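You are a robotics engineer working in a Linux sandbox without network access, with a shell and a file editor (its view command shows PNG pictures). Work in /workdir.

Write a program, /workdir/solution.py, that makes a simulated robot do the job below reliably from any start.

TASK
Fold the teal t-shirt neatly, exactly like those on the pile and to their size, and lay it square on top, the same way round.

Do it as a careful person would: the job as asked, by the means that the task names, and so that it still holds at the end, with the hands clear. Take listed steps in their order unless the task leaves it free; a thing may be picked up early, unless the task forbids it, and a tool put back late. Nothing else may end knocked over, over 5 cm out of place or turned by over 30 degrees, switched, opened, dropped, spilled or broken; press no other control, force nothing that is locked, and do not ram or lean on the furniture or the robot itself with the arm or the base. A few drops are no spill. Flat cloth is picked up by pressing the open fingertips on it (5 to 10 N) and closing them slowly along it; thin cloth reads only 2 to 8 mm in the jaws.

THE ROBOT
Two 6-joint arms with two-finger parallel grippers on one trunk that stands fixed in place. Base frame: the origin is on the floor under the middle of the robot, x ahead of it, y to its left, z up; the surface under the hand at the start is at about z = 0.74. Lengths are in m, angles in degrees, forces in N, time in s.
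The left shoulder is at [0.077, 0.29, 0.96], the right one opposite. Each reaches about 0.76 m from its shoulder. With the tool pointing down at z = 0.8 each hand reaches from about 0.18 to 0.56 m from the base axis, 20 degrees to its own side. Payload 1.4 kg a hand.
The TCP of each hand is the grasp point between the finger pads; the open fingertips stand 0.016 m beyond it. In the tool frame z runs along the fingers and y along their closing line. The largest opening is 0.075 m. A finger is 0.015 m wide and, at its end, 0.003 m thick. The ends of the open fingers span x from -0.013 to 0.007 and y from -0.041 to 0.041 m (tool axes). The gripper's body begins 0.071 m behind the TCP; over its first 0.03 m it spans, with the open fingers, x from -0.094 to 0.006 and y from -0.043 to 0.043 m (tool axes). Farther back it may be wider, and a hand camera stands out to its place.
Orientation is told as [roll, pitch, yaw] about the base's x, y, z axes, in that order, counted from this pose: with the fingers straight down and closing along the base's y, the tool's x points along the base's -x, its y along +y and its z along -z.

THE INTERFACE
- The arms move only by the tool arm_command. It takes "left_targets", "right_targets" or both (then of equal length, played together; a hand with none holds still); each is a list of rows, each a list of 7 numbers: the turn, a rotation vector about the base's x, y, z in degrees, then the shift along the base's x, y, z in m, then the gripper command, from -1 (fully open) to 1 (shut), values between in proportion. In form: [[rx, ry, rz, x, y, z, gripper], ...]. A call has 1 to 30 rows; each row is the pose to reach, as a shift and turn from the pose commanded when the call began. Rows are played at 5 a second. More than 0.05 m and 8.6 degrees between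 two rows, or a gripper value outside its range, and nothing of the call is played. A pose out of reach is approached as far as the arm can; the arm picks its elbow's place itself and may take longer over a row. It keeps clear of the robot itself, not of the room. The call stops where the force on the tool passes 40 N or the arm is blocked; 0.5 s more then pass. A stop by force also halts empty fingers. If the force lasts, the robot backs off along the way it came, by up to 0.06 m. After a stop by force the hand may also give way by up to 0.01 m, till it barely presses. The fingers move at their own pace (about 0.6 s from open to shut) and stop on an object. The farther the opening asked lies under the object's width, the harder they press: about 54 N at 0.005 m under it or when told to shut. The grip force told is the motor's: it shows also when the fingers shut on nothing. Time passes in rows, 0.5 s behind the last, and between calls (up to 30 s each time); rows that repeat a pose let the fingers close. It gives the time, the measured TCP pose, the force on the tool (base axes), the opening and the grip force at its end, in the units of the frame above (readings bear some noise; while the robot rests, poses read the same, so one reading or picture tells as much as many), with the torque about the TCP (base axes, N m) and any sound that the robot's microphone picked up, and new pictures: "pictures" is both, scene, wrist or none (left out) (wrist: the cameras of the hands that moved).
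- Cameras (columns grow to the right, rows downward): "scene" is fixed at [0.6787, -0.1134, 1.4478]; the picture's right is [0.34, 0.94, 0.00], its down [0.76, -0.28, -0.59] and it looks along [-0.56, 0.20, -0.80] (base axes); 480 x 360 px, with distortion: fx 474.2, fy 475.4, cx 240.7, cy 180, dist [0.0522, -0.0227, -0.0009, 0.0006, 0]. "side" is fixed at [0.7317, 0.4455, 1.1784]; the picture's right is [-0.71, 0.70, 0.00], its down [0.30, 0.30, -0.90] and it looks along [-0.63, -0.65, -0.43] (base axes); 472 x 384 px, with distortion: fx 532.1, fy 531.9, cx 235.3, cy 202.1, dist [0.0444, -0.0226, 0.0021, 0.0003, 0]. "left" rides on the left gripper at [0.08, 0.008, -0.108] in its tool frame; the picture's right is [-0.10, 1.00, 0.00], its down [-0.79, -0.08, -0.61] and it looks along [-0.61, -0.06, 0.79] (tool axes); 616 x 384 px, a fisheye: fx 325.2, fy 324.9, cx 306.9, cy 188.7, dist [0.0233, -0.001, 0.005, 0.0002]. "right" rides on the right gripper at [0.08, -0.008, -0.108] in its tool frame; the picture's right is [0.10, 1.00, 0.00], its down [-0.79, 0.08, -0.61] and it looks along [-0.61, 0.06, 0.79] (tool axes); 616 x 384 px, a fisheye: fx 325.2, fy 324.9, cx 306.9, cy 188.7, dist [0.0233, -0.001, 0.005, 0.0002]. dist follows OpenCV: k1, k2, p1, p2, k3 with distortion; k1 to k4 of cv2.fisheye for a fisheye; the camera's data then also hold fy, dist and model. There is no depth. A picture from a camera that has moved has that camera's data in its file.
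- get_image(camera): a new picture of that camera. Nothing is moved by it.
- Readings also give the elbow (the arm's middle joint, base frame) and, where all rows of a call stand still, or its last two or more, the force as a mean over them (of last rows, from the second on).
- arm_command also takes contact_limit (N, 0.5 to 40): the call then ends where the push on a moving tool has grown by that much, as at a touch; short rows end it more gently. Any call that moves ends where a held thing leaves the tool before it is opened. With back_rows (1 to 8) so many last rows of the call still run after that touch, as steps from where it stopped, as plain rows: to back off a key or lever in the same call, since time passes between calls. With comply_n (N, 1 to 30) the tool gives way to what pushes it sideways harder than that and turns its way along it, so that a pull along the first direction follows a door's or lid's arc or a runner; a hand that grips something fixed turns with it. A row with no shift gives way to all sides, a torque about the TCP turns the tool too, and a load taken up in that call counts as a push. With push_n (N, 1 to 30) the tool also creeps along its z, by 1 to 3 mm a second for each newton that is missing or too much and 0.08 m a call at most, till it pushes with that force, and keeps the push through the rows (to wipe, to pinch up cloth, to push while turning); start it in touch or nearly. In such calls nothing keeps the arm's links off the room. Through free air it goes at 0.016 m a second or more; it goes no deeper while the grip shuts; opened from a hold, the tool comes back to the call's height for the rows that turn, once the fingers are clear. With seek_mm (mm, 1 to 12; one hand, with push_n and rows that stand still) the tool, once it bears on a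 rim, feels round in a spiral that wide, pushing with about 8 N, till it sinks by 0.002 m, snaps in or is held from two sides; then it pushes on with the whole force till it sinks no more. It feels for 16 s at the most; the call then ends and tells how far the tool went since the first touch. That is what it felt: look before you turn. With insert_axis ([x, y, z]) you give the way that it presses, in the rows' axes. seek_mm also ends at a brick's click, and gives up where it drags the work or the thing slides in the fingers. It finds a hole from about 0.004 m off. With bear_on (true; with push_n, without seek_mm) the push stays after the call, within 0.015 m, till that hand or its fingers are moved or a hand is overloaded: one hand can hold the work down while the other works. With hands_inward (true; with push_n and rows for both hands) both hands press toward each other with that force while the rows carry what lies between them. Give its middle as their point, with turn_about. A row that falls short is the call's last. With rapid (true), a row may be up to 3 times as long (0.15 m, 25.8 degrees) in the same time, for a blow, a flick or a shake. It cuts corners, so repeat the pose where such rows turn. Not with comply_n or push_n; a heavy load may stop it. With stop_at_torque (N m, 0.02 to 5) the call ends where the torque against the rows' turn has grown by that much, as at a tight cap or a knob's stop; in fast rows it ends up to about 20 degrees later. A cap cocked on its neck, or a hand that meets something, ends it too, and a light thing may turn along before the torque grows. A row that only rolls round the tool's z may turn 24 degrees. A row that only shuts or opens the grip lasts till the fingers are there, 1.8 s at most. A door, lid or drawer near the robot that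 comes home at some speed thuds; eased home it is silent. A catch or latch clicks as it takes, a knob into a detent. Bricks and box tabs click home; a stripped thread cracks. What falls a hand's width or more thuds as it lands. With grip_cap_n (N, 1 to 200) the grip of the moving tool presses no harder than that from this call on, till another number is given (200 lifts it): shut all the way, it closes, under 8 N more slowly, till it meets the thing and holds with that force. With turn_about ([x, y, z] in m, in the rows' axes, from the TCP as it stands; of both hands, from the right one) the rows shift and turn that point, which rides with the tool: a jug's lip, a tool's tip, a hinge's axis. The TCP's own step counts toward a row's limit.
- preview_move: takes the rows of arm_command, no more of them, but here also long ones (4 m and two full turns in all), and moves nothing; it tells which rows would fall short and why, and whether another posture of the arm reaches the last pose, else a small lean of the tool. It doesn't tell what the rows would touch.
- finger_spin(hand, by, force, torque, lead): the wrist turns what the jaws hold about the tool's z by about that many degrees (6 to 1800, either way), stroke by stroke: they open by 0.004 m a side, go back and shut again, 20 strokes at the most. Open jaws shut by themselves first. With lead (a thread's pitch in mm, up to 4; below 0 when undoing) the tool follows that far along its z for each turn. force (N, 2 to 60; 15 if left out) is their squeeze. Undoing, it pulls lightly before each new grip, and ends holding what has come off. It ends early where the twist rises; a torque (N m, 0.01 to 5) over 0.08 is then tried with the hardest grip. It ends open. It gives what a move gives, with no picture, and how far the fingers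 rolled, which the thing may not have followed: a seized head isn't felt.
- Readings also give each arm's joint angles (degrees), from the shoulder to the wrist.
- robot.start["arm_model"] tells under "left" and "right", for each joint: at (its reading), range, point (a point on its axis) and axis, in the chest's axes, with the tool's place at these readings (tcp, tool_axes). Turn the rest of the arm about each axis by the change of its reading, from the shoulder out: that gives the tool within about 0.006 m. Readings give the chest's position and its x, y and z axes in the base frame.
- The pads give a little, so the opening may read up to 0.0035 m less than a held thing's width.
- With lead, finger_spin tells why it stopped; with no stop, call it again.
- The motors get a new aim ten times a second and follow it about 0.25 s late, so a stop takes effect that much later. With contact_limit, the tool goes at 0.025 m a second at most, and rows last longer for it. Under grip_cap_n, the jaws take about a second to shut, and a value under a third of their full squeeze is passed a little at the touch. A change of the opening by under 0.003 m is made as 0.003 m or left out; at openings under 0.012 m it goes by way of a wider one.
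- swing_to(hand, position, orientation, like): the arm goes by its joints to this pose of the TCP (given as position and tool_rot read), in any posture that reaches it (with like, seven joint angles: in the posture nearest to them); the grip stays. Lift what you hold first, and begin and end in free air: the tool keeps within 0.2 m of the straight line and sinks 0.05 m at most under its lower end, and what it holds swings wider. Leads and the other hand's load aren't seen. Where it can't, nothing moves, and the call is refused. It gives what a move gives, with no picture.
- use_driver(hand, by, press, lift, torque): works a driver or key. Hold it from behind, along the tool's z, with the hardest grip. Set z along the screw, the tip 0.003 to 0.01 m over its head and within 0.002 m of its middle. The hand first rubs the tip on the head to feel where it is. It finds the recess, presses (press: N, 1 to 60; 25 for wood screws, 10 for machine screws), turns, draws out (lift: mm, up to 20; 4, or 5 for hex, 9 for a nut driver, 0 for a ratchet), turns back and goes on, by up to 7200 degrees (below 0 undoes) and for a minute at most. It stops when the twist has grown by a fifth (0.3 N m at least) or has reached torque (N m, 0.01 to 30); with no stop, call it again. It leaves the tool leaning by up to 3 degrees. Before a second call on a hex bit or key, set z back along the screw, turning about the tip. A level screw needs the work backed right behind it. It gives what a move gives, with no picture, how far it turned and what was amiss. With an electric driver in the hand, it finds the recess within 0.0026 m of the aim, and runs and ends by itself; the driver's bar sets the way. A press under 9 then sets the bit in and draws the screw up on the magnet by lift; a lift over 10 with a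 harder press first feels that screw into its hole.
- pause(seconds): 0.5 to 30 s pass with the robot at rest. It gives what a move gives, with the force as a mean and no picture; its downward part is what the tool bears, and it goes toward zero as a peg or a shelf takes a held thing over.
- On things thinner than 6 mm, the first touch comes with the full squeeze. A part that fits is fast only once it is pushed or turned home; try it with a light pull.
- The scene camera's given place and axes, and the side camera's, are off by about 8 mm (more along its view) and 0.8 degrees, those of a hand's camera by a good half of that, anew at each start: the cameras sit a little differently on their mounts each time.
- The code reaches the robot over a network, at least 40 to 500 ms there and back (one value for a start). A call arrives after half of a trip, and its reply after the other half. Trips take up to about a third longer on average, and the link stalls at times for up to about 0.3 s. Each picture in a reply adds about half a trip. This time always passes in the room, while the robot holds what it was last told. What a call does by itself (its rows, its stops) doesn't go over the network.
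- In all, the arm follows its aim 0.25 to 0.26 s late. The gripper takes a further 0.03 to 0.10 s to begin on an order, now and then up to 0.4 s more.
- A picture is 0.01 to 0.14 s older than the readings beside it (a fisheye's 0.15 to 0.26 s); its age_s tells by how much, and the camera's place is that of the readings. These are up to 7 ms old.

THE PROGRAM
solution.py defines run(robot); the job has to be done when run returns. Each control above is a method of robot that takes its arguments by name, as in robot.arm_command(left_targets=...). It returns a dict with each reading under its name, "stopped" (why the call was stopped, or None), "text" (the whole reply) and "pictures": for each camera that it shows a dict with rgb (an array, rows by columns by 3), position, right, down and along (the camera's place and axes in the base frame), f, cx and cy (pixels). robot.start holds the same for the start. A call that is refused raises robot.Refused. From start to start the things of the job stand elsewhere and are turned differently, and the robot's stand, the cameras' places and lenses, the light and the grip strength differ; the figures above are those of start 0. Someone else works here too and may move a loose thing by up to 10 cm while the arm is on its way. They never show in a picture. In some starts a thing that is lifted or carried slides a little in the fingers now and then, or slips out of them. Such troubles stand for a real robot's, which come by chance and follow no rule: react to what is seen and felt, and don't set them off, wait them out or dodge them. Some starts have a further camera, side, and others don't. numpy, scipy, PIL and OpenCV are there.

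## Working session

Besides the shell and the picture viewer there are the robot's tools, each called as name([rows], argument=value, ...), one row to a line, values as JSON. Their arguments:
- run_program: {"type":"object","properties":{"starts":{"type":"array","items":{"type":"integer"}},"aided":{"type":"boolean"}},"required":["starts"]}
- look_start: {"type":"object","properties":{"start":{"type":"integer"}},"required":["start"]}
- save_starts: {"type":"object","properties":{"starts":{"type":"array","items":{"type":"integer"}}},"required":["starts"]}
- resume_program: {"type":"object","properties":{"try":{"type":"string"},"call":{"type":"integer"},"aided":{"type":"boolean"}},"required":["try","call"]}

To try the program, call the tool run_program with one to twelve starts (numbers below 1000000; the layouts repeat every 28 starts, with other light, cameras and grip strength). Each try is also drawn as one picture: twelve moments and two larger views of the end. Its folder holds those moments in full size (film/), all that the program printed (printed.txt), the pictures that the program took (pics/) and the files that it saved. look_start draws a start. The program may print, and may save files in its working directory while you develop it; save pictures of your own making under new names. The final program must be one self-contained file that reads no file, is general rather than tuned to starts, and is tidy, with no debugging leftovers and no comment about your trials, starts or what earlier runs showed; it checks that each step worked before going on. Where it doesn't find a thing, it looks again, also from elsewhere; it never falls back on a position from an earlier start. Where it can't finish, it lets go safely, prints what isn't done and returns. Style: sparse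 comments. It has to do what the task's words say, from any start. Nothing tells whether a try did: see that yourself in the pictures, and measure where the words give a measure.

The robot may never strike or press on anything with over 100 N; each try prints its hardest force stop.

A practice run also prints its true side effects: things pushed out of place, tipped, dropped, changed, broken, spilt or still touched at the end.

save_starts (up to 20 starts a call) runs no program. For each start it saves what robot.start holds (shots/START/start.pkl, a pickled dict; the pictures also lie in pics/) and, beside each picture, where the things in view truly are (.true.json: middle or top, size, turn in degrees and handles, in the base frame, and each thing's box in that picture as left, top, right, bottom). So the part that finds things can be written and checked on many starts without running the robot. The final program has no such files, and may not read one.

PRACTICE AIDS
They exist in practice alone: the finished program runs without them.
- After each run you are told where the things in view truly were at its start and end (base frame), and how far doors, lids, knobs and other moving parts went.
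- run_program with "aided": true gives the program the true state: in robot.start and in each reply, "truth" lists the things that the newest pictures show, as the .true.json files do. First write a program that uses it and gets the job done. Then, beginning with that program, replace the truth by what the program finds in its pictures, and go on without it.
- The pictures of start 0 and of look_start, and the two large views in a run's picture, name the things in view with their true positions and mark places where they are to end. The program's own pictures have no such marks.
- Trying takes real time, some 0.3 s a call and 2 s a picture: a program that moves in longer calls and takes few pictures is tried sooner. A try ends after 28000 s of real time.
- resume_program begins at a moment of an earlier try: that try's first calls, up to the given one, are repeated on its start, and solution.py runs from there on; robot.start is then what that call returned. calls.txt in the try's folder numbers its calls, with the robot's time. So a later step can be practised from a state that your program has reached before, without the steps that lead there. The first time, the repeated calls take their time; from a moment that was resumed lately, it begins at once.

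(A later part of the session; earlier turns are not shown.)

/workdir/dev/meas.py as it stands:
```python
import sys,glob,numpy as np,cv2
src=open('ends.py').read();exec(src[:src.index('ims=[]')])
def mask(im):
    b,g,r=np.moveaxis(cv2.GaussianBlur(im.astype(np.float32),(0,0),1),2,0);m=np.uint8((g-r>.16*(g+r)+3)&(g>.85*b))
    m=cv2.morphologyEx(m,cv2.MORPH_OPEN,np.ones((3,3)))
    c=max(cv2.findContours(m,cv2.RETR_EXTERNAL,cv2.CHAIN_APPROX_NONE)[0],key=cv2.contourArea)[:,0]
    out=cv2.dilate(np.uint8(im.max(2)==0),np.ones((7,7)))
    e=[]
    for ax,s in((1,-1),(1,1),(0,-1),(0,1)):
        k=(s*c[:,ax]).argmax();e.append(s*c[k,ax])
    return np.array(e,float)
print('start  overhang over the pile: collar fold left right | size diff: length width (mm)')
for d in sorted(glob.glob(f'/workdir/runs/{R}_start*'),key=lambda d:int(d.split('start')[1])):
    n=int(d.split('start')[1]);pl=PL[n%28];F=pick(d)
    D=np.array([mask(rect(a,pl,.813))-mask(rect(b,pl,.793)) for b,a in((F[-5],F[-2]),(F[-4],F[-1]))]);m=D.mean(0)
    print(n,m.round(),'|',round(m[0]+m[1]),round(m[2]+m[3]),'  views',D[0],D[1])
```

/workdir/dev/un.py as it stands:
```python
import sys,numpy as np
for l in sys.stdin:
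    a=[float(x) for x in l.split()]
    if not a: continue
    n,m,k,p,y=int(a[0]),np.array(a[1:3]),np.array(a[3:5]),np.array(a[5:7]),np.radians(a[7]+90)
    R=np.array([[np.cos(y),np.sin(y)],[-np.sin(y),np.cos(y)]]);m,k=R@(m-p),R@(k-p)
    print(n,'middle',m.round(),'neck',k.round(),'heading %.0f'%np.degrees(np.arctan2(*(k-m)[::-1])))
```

run_program(starts=[2112,2113,2114,2115,2116,2117,2118,2119,2120,2121,2122,2123])

```text
start 2112: the program ran to its end; ended at 281 s after 98 calls; force stops 0; side effects: none; picture: runs/071_start2112/film.png
truly, at the start (base frame, m): teal t-shirt middle [0.48, -0.055, 0.742], its own corners (two of the hem, then the upper outer ends) [[0.252, -0.227, 0.742], [0.245, 0.106, 0.742], [0.589, 0.2, 0.743], [0.601, -0.305, 0.742]], the middle of its top edge [0.683, -0.051, 0.742], 100% lying open; folded teal t-shirt middle [0.416, -0.481, 0.792], turned -84.0 degrees; folded teal t-shirt middle [0.428, -0.476, 0.771], turned -83.0 degrees; folded teal t-shirt middle [0.422, -0.473, 0.75], turned -85.0 degrees
truly, at the end (base frame, m): teal t-shirt middle [0.412, -0.479, 0.815], its own corners (two of the hem, then the upper outer ends) [[0.505, -0.441, 0.807], [0.524, -0.49, 0.816], [0.448, -0.448, 0.823], [0.46, -0.52, 0.814]], the middle of its top edge [0.52, -0.469, 0.816], 26% lying open; folded teal t-shirt middle [0.416, -0.481, 0.792], turned -84.0 degrees; folded teal t-shirt middle [0.428, -0.476, 0.771], turned -83.0 degrees; folded teal t-shirt middle [0.422, -0.473, 0.75], turned -85.0 degrees
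The t-shirt lies folded on the pile.

start 2113: the program ran to its end; ended at 335 s after 104 calls; force stops 0; side effects: none; picture: runs/071_start2113/film.png
truly, at the start (base frame, m): teal t-shirt middle [0.474, 0.005, 0.742], its own corners (two of the hem, then the upper outer ends) [[0.231, -0.144, 0.742], [0.255, 0.188, 0.742], [0.607, 0.249, 0.743], [0.57, -0.255, 0.743]], the middle of its top edge [0.676, -0.009, 0.742], 100% lying open; folded teal t-shirt middle [0.479, -0.452, 0.792], turned -64.0 degrees; folded teal t-shirt middle [0.489, -0.453, 0.771], turned -63.0 degrees; folded teal t-shirt middle [0.481, -0.451, 0.75], turned -65.0 degrees
truly, at the end (base frame, m): teal t-shirt middle [0.475, -0.451, 0.814], its own corners (two of the hem, then the upper outer ends) [[0.56, -0.393, 0.819], [0.582, -0.412, 0.82], [0.498, -0.419, 0.818], [0.546, -0.489, 0.807]], the middle of its top edge [0.568, -0.401, 0.823], 26% lying open; folded teal t-shirt middle [0.479, -0.452, 0.792], turned -64.0 degrees; folded teal t-shirt middle [0.489, -0.453, 0.771], turned -63.0 degrees; folded teal t-shirt middle [0.481, -0.451, 0.75], turned -65.0 degrees
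The t-shirt lies folded on the pile.

start 2114: the program ran to its end; ended at 281 s after 98 calls; force stops 0; side effects: none; picture: runs/071_start2114/film.png
truly, at the start (base frame, m): teal t-shirt middle [0.477, -0.042, 0.742], its own corners (two of the hem, then the upper outer ends) [[0.26, -0.227, 0.742], [0.232, 0.105, 0.742], [0.571, 0.219, 0.743], [0.613, -0.284, 0.743]], the middle of its top edge [0.679, -0.025, 0.742], 100% lying open; folded teal t-shirt middle [0.459, -0.471, 0.792], turned -96.0 degrees; folded teal t-shirt middle [0.469, -0.478, 0.771], turned -95.0 degrees; folded teal t-shirt middle [0.463, -0.474, 0.75], turned -98.0 degrees
truly, at the end (base frame, m): teal t-shirt middle [0.452, -0.473, 0.815], its own corners (two of the hem, then the upper outer ends) [[0.548, -0.479, 0.813], [0.55, -0.507, 0.808], [0.507, -0.442, 0.816], [0.498, -0.527, 0.817]], the middle of its top edge [0.56, -0.481, 0.805], 27% lying open; folded teal t-shirt middle [0.459, -0.471, 0.792], turned -96.0 degrees; folded teal t-shirt middle [0.469, -0.478, 0.771], turned -95.0 degrees; folded teal t-shirt middle [0.463, -0.474, 0.75], turned -98.0 degrees
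The t-shirt lies folded on the pile.

start 2115: the program ran to its end; ended at 283 s after 98 calls; force stops 0; side effects: none; picture: runs/071_start2115/film.png
truly, at the start (base frame, m): teal t-shirt middle [0.476, 0.077, 0.742], its own corners (two of the hem, then the upper outer ends) [[0.213, -0.033, 0.742], [0.288, 0.292, 0.742], [0.645, 0.297, 0.743], [0.531, -0.194, 0.743]], the middle of its top edge [0.674, 0.032, 0.742], 100% lying open; folded teal t-shirt middle [0.399, -0.346, 0.792], turned -87.0 degrees; folded teal t-shirt middle [0.412, -0.344, 0.771], turned -86.0 degrees; folded teal t-shirt middle [0.406, -0.341, 0.75], turned -88.0 degrees
truly, at the end (base frame, m): teal t-shirt middle [0.385, -0.344, 0.814], its own corners (two of the hem, then the upper outer ends) [[0.475, -0.344, 0.815], [0.49, -0.353, 0.817], [0.427, -0.298, 0.815], [0.431, -0.396, 0.817]], the middle of its top edge [0.493, -0.338, 0.81], 26% lying open; folded teal t-shirt middle [0.399, -0.346, 0.792], turned -87.0 degrees; folded teal t-shirt middle [0.412, -0.344, 0.771], turned -86.0 degrees; folded teal t-shirt middle [0.406, -0.341, 0.75], turned -88.0 degrees
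The t-shirt lies folded on the pile.

start 2116: the program ran to its end; ended at 286 s after 104 calls; force stops 0; side effects: none; picture: runs/071_start2116/film.png
truly, at the start (base frame, m): teal t-shirt middle [0.574, 0.123, 0.742], its own corners (two of the hem, then the upper outer ends) [[0.373, -0.08, 0.742], [0.318, 0.249, 0.742], [0.646, 0.391, 0.743], [0.729, -0.107, 0.743]], the middle of its top edge [0.774, 0.156, 0.742], 100% lying open; folded teal t-shirt middle [0.559, -0.318, 0.792], turned -67.0 degrees; folded teal t-shirt middle [0.569, -0.32, 0.771], turned -66.0 degrees; folded teal t-shirt middle [0.562, -0.315, 0.75], turned -68.0 degrees
truly, at the end (base frame, m): teal t-shirt middle [0.555, -0.317, 0.815], its own corners (two of the hem, then the upper outer ends) [[0.645, -0.253, 0.815], [0.629, -0.278, 0.811], [0.58, -0.287, 0.818], [0.614, -0.346, 0.809]], the middle of its top edge [0.656, -0.279, 0.81], 26% lying open; folded teal t-shirt middle [0.559, -0.318, 0.792], turned -67.0 degrees; folded teal t-shirt middle [0.569, -0.32, 0.771], turned -66.0 degrees; folded teal t-shirt middle [0.562, -0.315, 0.75], turned -68.0 degrees
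The t-shirt lies folded on the pile.

start 2117: the program ran to its end; ended at 288 s after 105 calls; force stops 0; side effects: none; picture: runs/071_start2117/film.png
truly, at the start (base frame, m): teal t-shirt middle [0.448, 0.002, 0.742], its own corners (two of the hem, then the upper outer ends) [[0.203, -0.143, 0.742], [0.232, 0.189, 0.742], [0.585, 0.243, 0.743], [0.54, -0.259, 0.743]], the middle of its top edge [0.65, -0.016, 0.742], 100% lying open; folded teal t-shirt middle [0.407, -0.444, 0.792], turned -76.0 degrees; folded teal t-shirt middle [0.419, -0.44, 0.771], turned -75.0 degrees; folded teal t-shirt middle [0.412, -0.434, 0.75], turned -77.0 degrees
truly, at the end (base frame, m): teal t-shirt middle [0.403, -0.444, 0.815], its own corners (two of the hem, then the upper outer ends) [[0.497, -0.409, 0.808], [0.495, -0.427, 0.815], [0.434, -0.403, 0.817], [0.472, -0.49, 0.812]], the middle of its top edge [0.511, -0.42, 0.808], 25% lying open; folded teal t-shirt middle [0.406, -0.444, 0.792], turned -76.0 degrees; folded teal t-shirt middle [0.418, -0.44, 0.771], turned -75.0 degrees; folded teal t-shirt middle [0.411, -0.435, 0.75], turned -77.0 degrees
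The t-shirt lies folded on the pile.

start 2118: the program ran to its end; ended at 284 s after 98 calls; force stops 0; side effects: none; picture: runs/071_start2118/film.png
truly, at the start (base frame, m): teal t-shirt middle [0.487, 0.001, 0.742], its own corners (two of the hem, then the upper outer ends) [[0.307, -0.22, 0.742], [0.22, 0.101, 0.742], [0.532, 0.275, 0.743], [0.664, -0.212, 0.743]], the middle of its top edge [0.683, 0.055, 0.742], 100% lying open; folded teal t-shirt middle [0.435, -0.43, 0.792], turned -65.0 degrees; folded teal t-shirt middle [0.445, -0.432, 0.771], turned -64.0 degrees; folded teal t-shirt middle [0.437, -0.429, 0.75], turned -67.0 degrees
truly, at the end (base frame, m): teal t-shirt middle [0.428, -0.429, 0.815], its own corners (two of the hem, then the upper outer ends) [[0.503, -0.357, 0.807], [0.528, -0.41, 0.81], [0.455, -0.373, 0.82], [0.476, -0.431, 0.809]], the middle of its top edge [0.53, -0.394, 0.806], 28% lying open; folded teal t-shirt middle [0.435, -0.43, 0.792], turned -65.0 degrees; folded teal t-shirt middle [0.445, -0.432, 0.771], turned -64.0 degrees; folded teal t-shirt middle [0.437, -0.429, 0.75], turned -67.0 degrees
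The t-shirt lies folded on the pile.

start 2119: the program ran to its end; ended at 306 s after 105 calls; force stops 0; side effects: none; picture: runs/071_start2119/film.png
truly, at the start (base frame, m): teal t-shirt middle [0.486, -0.007, 0.742], its own corners (two of the hem, then the upper outer ends) [[0.239, -0.149, 0.742], [0.273, 0.182, 0.742], [0.626, 0.233, 0.743], [0.575, -0.27, 0.743]], the middle of its top edge [0.688, -0.027, 0.742], 100% lying open; folded teal t-shirt middle [0.295, -0.397, 0.792], turned -90.0 degrees; folded teal t-shirt middle [0.308, -0.398, 0.771], turned -89.0 degrees; folded teal t-shirt middle [0.3, -0.395, 0.75], turned -91.0 degrees
truly, at the end (base frame, m): teal t-shirt middle [0.286, -0.391, 0.815], its own corners (two of the hem, then the upper outer ends) [[0.365, -0.358, 0.815], [0.396, -0.398, 0.811], [0.325, -0.357, 0.825], [0.349, -0.439, 0.817]], the middle of its top edge [0.396, -0.388, 0.811], 26% lying open; folded teal t-shirt middle [0.295, -0.397, 0.792], turned -90.0 degrees; folded teal t-shirt middle [0.308, -0.398, 0.771], turned -89.0 degrees; folded teal t-shirt middle [0.3, -0.395, 0.75], turned -91.0 degrees
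The t-shirt lies folded on the pile.

start 2120: the program ran to its end; ended at 315 s after 113 calls; force stops 0; side effects: none; picture: runs/071_start2120/film.png
truly, at the start (base frame, m): teal t-shirt middle [0.458, 0.11, 0.742], its own corners (two of the hem, then the upper outer ends) [[0.201, -0.013, 0.742], [0.259, 0.314, 0.742], [0.615, 0.338, 0.743], [0.527, -0.159, 0.743]], the middle of its top edge [0.658, 0.074, 0.742], 100% lying open; folded teal t-shirt middle [0.356, -0.314, 0.792], turned -99.0 degrees; folded teal t-shirt middle [0.366, -0.323, 0.771], turned -98.0 degrees; folded teal t-shirt middle [0.36, -0.318, 0.75], turned -100.0 degrees
truly, at the end (base frame, m): teal t-shirt middle [0.341, -0.313, 0.815], its own corners (two of the hem, then the upper outer ends) [[0.437, -0.323, 0.81], [0.444, -0.355, 0.815], [0.371, -0.3, 0.818], [0.365, -0.381, 0.813]], the middle of its top edge [0.448, -0.332, 0.812], 25% lying open; folded teal t-shirt middle [0.356, -0.314, 0.792], turned -99.0 degrees; folded teal t-shirt middle [0.366, -0.323, 0.771], turned -98.0 degrees; folded teal t-shirt middle [0.36, -0.318, 0.75], turned -100.0 degrees
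The t-shirt lies folded on the pile.

start 2121: the program ran to its end; ended at 285 s after 104 calls; force stops 0; side effects: none; picture: runs/071_start2121/film.png
truly, at the start (base frame, m): teal t-shirt middle [0.516, 0.046, 0.742], its own corners (two of the hem, then the upper outer ends) [[0.282, -0.117, 0.742], [0.287, 0.215, 0.742], [0.635, 0.296, 0.743], [0.627, -0.208, 0.743]], the middle of its top edge [0.719, 0.043, 0.742], 100% lying open; folded teal t-shirt middle [0.482, -0.425, 0.792], turned -104.0 degrees; folded teal t-shirt middle [0.491, -0.435, 0.771], turned -103.0 degrees; folded teal t-shirt middle [0.486, -0.427, 0.75], turned -105.0 degrees
truly, at the end (base frame, m): teal t-shirt middle [0.488, -0.425, 0.815], its own corners (two of the hem, then the upper outer ends) [[0.587, -0.429, 0.81], [0.583, -0.446, 0.813], [0.552, -0.408, 0.816], [0.54, -0.469, 0.816]], the middle of its top edge [0.594, -0.453, 0.814], 27% lying open; folded teal t-shirt middle [0.482, -0.425, 0.792], turned -104.0 degrees; folded teal t-shirt middle [0.491, -0.435, 0.771], turned -103.0 degrees; folded teal t-shirt middle [0.486, -0.427, 0.75], turned -105.0 degrees
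The t-shirt lies folded on the pile.

start 2122: the program ran to its end; ended at 323 s after 105 calls; force stops 0; side effects: none; picture: runs/071_start2122/film.png
truly, at the start (base frame, m): teal t-shirt middle [0.519, 0.052, 0.742], its own corners (two of the hem, then the upper outer ends) [[0.304, -0.134, 0.742], [0.274, 0.197, 0.742], [0.609, 0.313, 0.743], [0.656, -0.189, 0.743]], the middle of its top edge [0.721, 0.071, 0.742], 100% lying open; folded teal t-shirt middle [0.488, -0.308, 0.792], turned -85.0 degrees; folded teal t-shirt middle [0.5, -0.304, 0.771], turned -84.0 degrees; folded teal t-shirt middle [0.494, -0.301, 0.75], turned -87.0 degrees
truly, at the end (base frame, m): teal t-shirt middle [0.485, -0.306, 0.815], its own corners (two of the hem, then the upper outer ends) [[0.574, -0.287, 0.815], [0.586, -0.323, 0.81], [0.525, -0.295, 0.821], [0.534, -0.361, 0.803]], the middle of its top edge [0.596, -0.287, 0.806], 25% lying open; folded teal t-shirt middle [0.488, -0.308, 0.792], turned -85.0 degrees; folded teal t-shirt middle [0.5, -0.304, 0.771], turned -84.0 degrees; folded teal t-shirt middle [0.494, -0.301, 0.75], turned -87.0 degrees
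The t-shirt lies folded on the pile.

start 2123: the program ran to its end; ended at 317 s after 104 calls; force stops 0; side effects: none; picture: runs/071_start2123/film.png
truly, at the start (base frame, m): teal t-shirt middle [0.537, 0.06, 0.742], its own corners (two of the hem, then the upper outer ends) [[0.266, -0.029, 0.742], [0.367, 0.289, 0.742], [0.723, 0.266, 0.743], [0.57, -0.215, 0.743]], the middle of its top edge [0.73, -0.001, 0.742], 100% lying open; folded teal t-shirt middle [0.377, -0.344, 0.792], turned -91.0 degrees; folded teal t-shirt middle [0.388, -0.347, 0.771], turned -90.0 degrees; folded teal t-shirt middle [0.381, -0.343, 0.75], turned -93.0 degrees
truly, at the end (base frame, m): teal t-shirt middle [0.372, -0.343, 0.815], its own corners (two of the hem, then the upper outer ends) [[0.461, -0.306, 0.812], [0.469, -0.364, 0.811], [0.431, -0.318, 0.817], [0.43, -0.378, 0.814]], the middle of its top edge [0.479, -0.351, 0.807], 28% lying open; folded teal t-shirt middle [0.376, -0.344, 0.792], turned -91.0 degrees; folded teal t-shirt middle [0.388, -0.347, 0.771], turned -90.0 degrees; folded teal t-shirt middle [0.381, -0.343, 0.75], turned -93.0 degrees
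The t-shirt lies folded on the pile.
```

```bash
cd /workdir/dev; python3 meas.py 071; python3 ends.py 071; python3 un.py <<'E'
2112 412 -479 520 -469 416 -481 -84
2113 475 -451 568 -401 479 -452 -64
2114 452 -473 560 -481 459 -471 -96
2115 385 -344 493 -338 399 -346 -87
2116 555 -317 656 -279 559 -318 -67
2117 403 -444 511 -420 406 -444 -76
2118 428 -429 530 -394 435 -430 -65
2119 286 -391 396 -388 295 -397 -90
2120 341 -313 448 -332 356 -314 -99
2121 488 -425 594 -453 482 -425 -104
2122 485 -306 596 -287 488 -308 -85
2123 372 -343 479 -351 376 -344 -91
E
cmp ../solution.py old/final_070.py && echo same
```

```text
start  overhang over the pile: collar fold left right | size diff: length width (mm)
2112 [12. -0.  8. -2.] | 12 6   views [15. -2.  9. -3.] [9. 1. 6. 0.]
2113 [ 8. -5.  8. -5.] | 3 3   views [11. -5. 12. -5.] [ 5. -5.  4. -5.]
2114 [8. 4. 2. 6.] | 11 8   views [9. 3. 3. 4.] [6. 4. 1. 8.]
2115 [ 4. 12.  4. -2.] | 16 2   views [ 5. 11.  5. -1.] [ 4. 12.  2. -3.]
2116 [15. -6.  2.  0.] | 10 2   views [17. -6.  3.  0.] [13. -5.  0.  1.]
2117 [ 9. -2.  1. -2.] | 8 -1   views [10. -2.  3. -2.] [ 8. -1. -1. -2.]
2118 [ 8.  4. 12.  4.] | 12 15   views [11.  5. 14.  4.] [6. 3. 9. 3.]
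2119 [12.  9.  9. -2.] | 20 8   views [12.  9. 16. -2.] [11.  9.  2. -1.]
2120 [ 0.  8. -4. -2.] | 8 -7   views [-1.  9. -8. -2.] [ 1.  7. -1. -3.]
2121 [20. -6. 10.  6.] | 15 16   views [21. -5. 11.  4.] [20. -6.  8.  9.]
2122 [12.  3.  2. -6.] | 16 -4   views [13.  3.  5. -4.] [12.  3.  0. -8.]
2123 [11.  6.  8. 10.] | 17 18   views [11.  6.  9. 11.] [11.  6.  7.  8.]
2112 middle [-4.  2.] neck [105.   1.] heading -1
2113 middle [-3.  3.] neck [102.   7.] heading 2
2114 middle [-7. -3.] neck [101.   1.] heading 2
2115 middle [-14.   3.] neck [94.  3.] heading 0
2116 middle [-3.  2.] neck [105.  -2.] heading -2
2117 middle [-3.  1.] neck [108.  -2.] heading -1
2118 middle [-6.  4.] neck [101.  -8.] heading -6
2119 middle [-9.  6.] neck [101.   9.] heading 2
2120 middle [-15.  -1.] neck [94. -3.] heading -1
2121 middle [6. 1.] neck [115.  -0.] heading -1
2122 middle [-3.  2.] neck [109.  12.] heading 5
2123 middle [-4.  1.] neck [103.  -5.] heading -3
same
```

View /tmp/g.png

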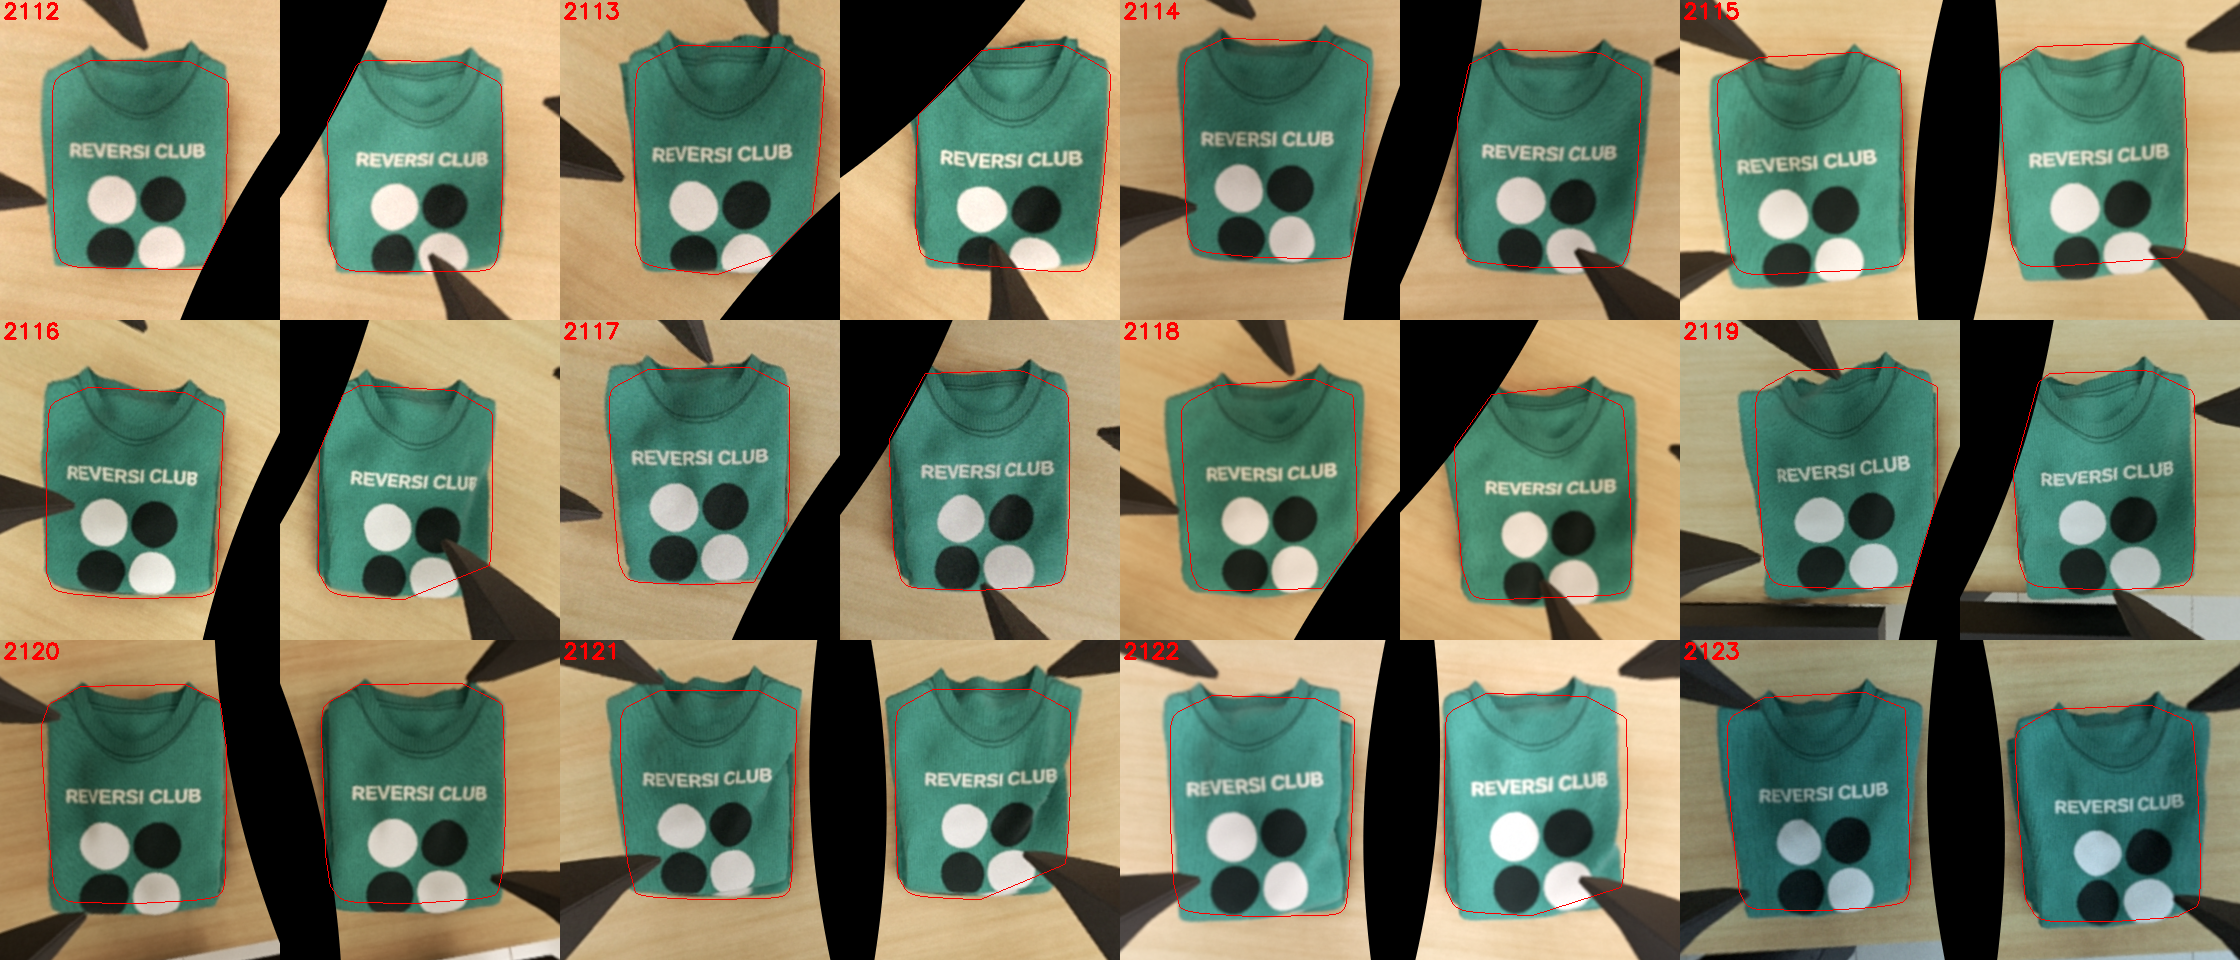

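```bash
cd /workdir/runs; python3 - <<'E'
import cv2,glob,numpy as np
rows=[]
for n in (2121,2122):
    F=sorted(glob.glob(f'071_start{n}/pics/*_right.png'))[-2:]
    rows.append(np.hstack([cv2.resize(cv2.imread(f)[:260,130:490],None,fx=2,fy=2,interpolation=cv2.INTER_CUBIC) for f in F]))
cv2.imwrite('/tmp/g.png',np.vstack(rows))
E
```

```text
(no output)
```

View /tmp/g.png

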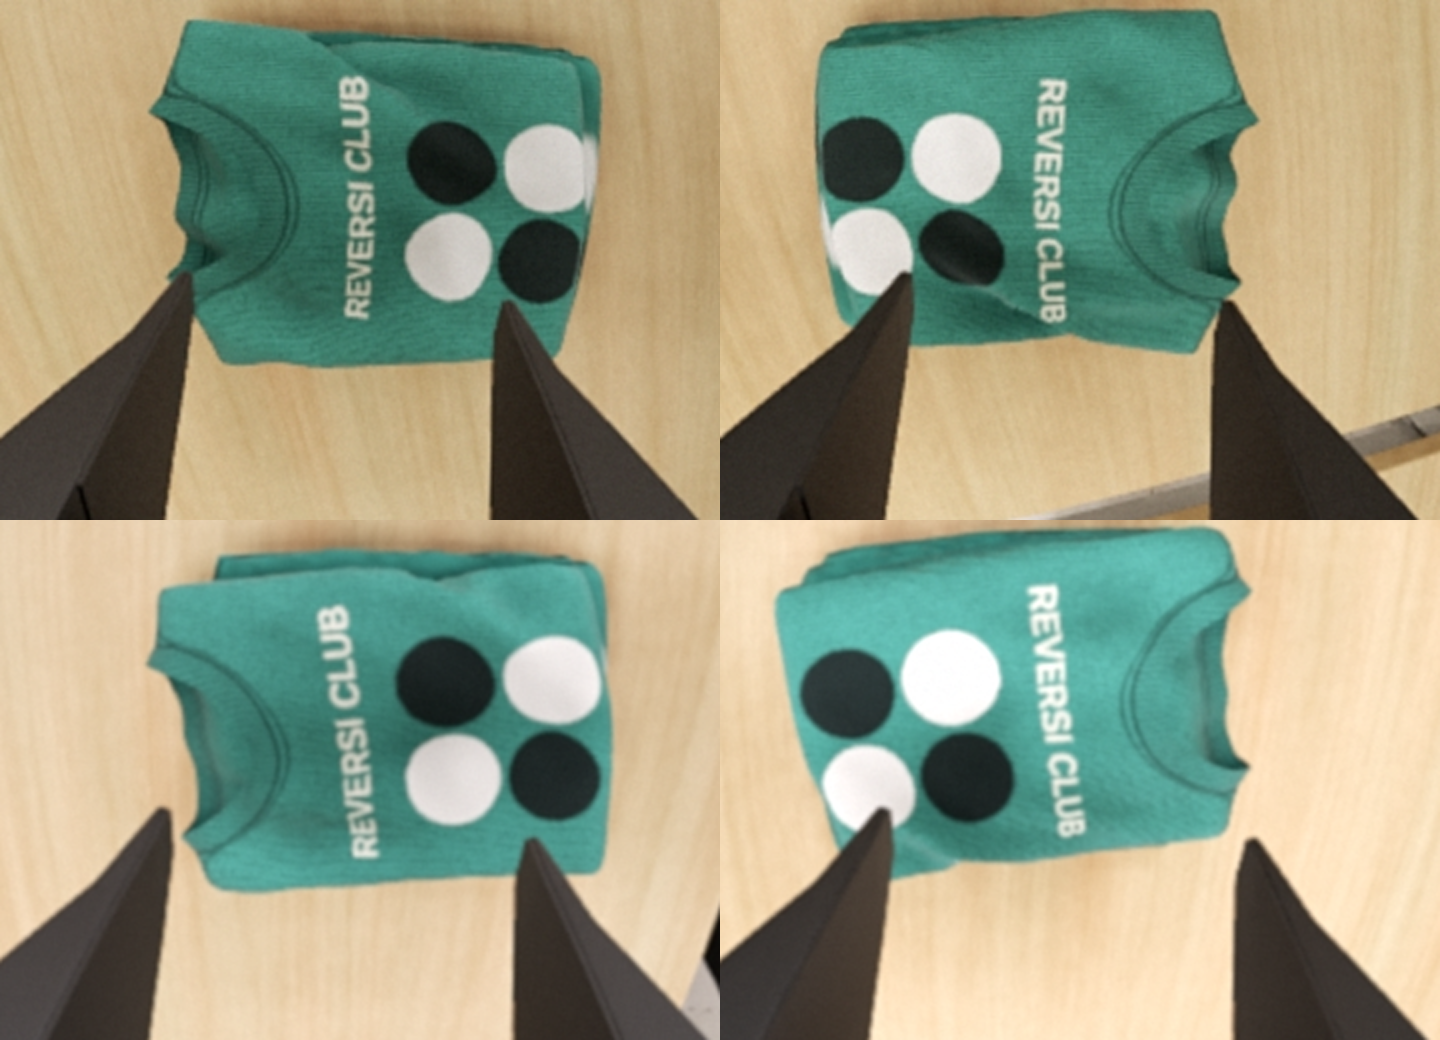

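View /workdir/runs/071_start2122/film.png

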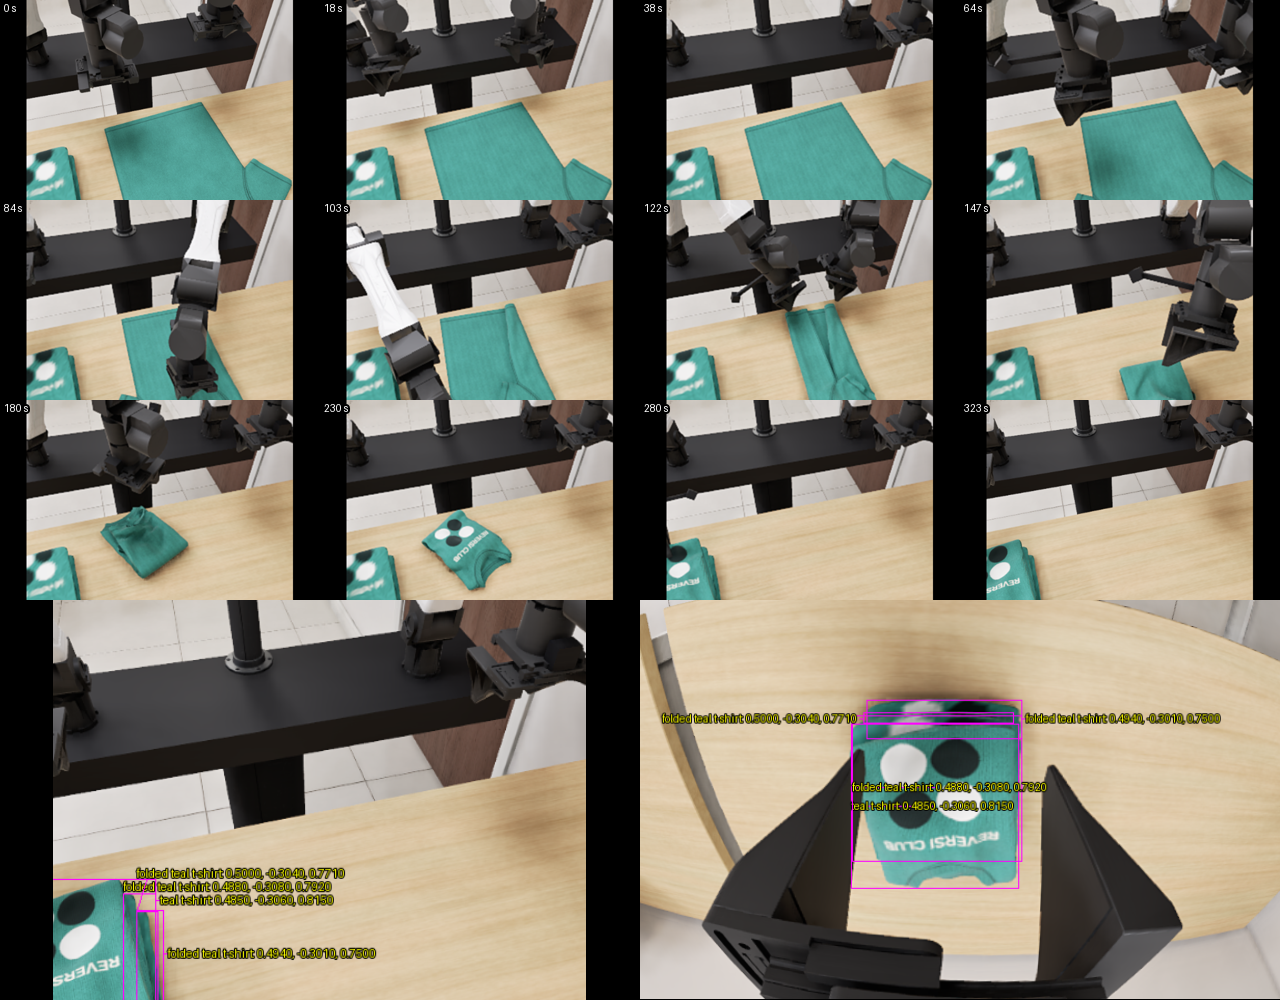

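```bash
cd /workdir && cmp solution.py dev/old/final_070.py && echo identical && python3 -m py_compile solution.py && echo compiles && wc -l solution.py && grep -nE "open\(|pickle|truth|imwrite|imread|np\.save|np\.load" solution.py || echo "no file access or aids"
```

```text
identical
compiles
1263 solution.py
no file access or aids
```

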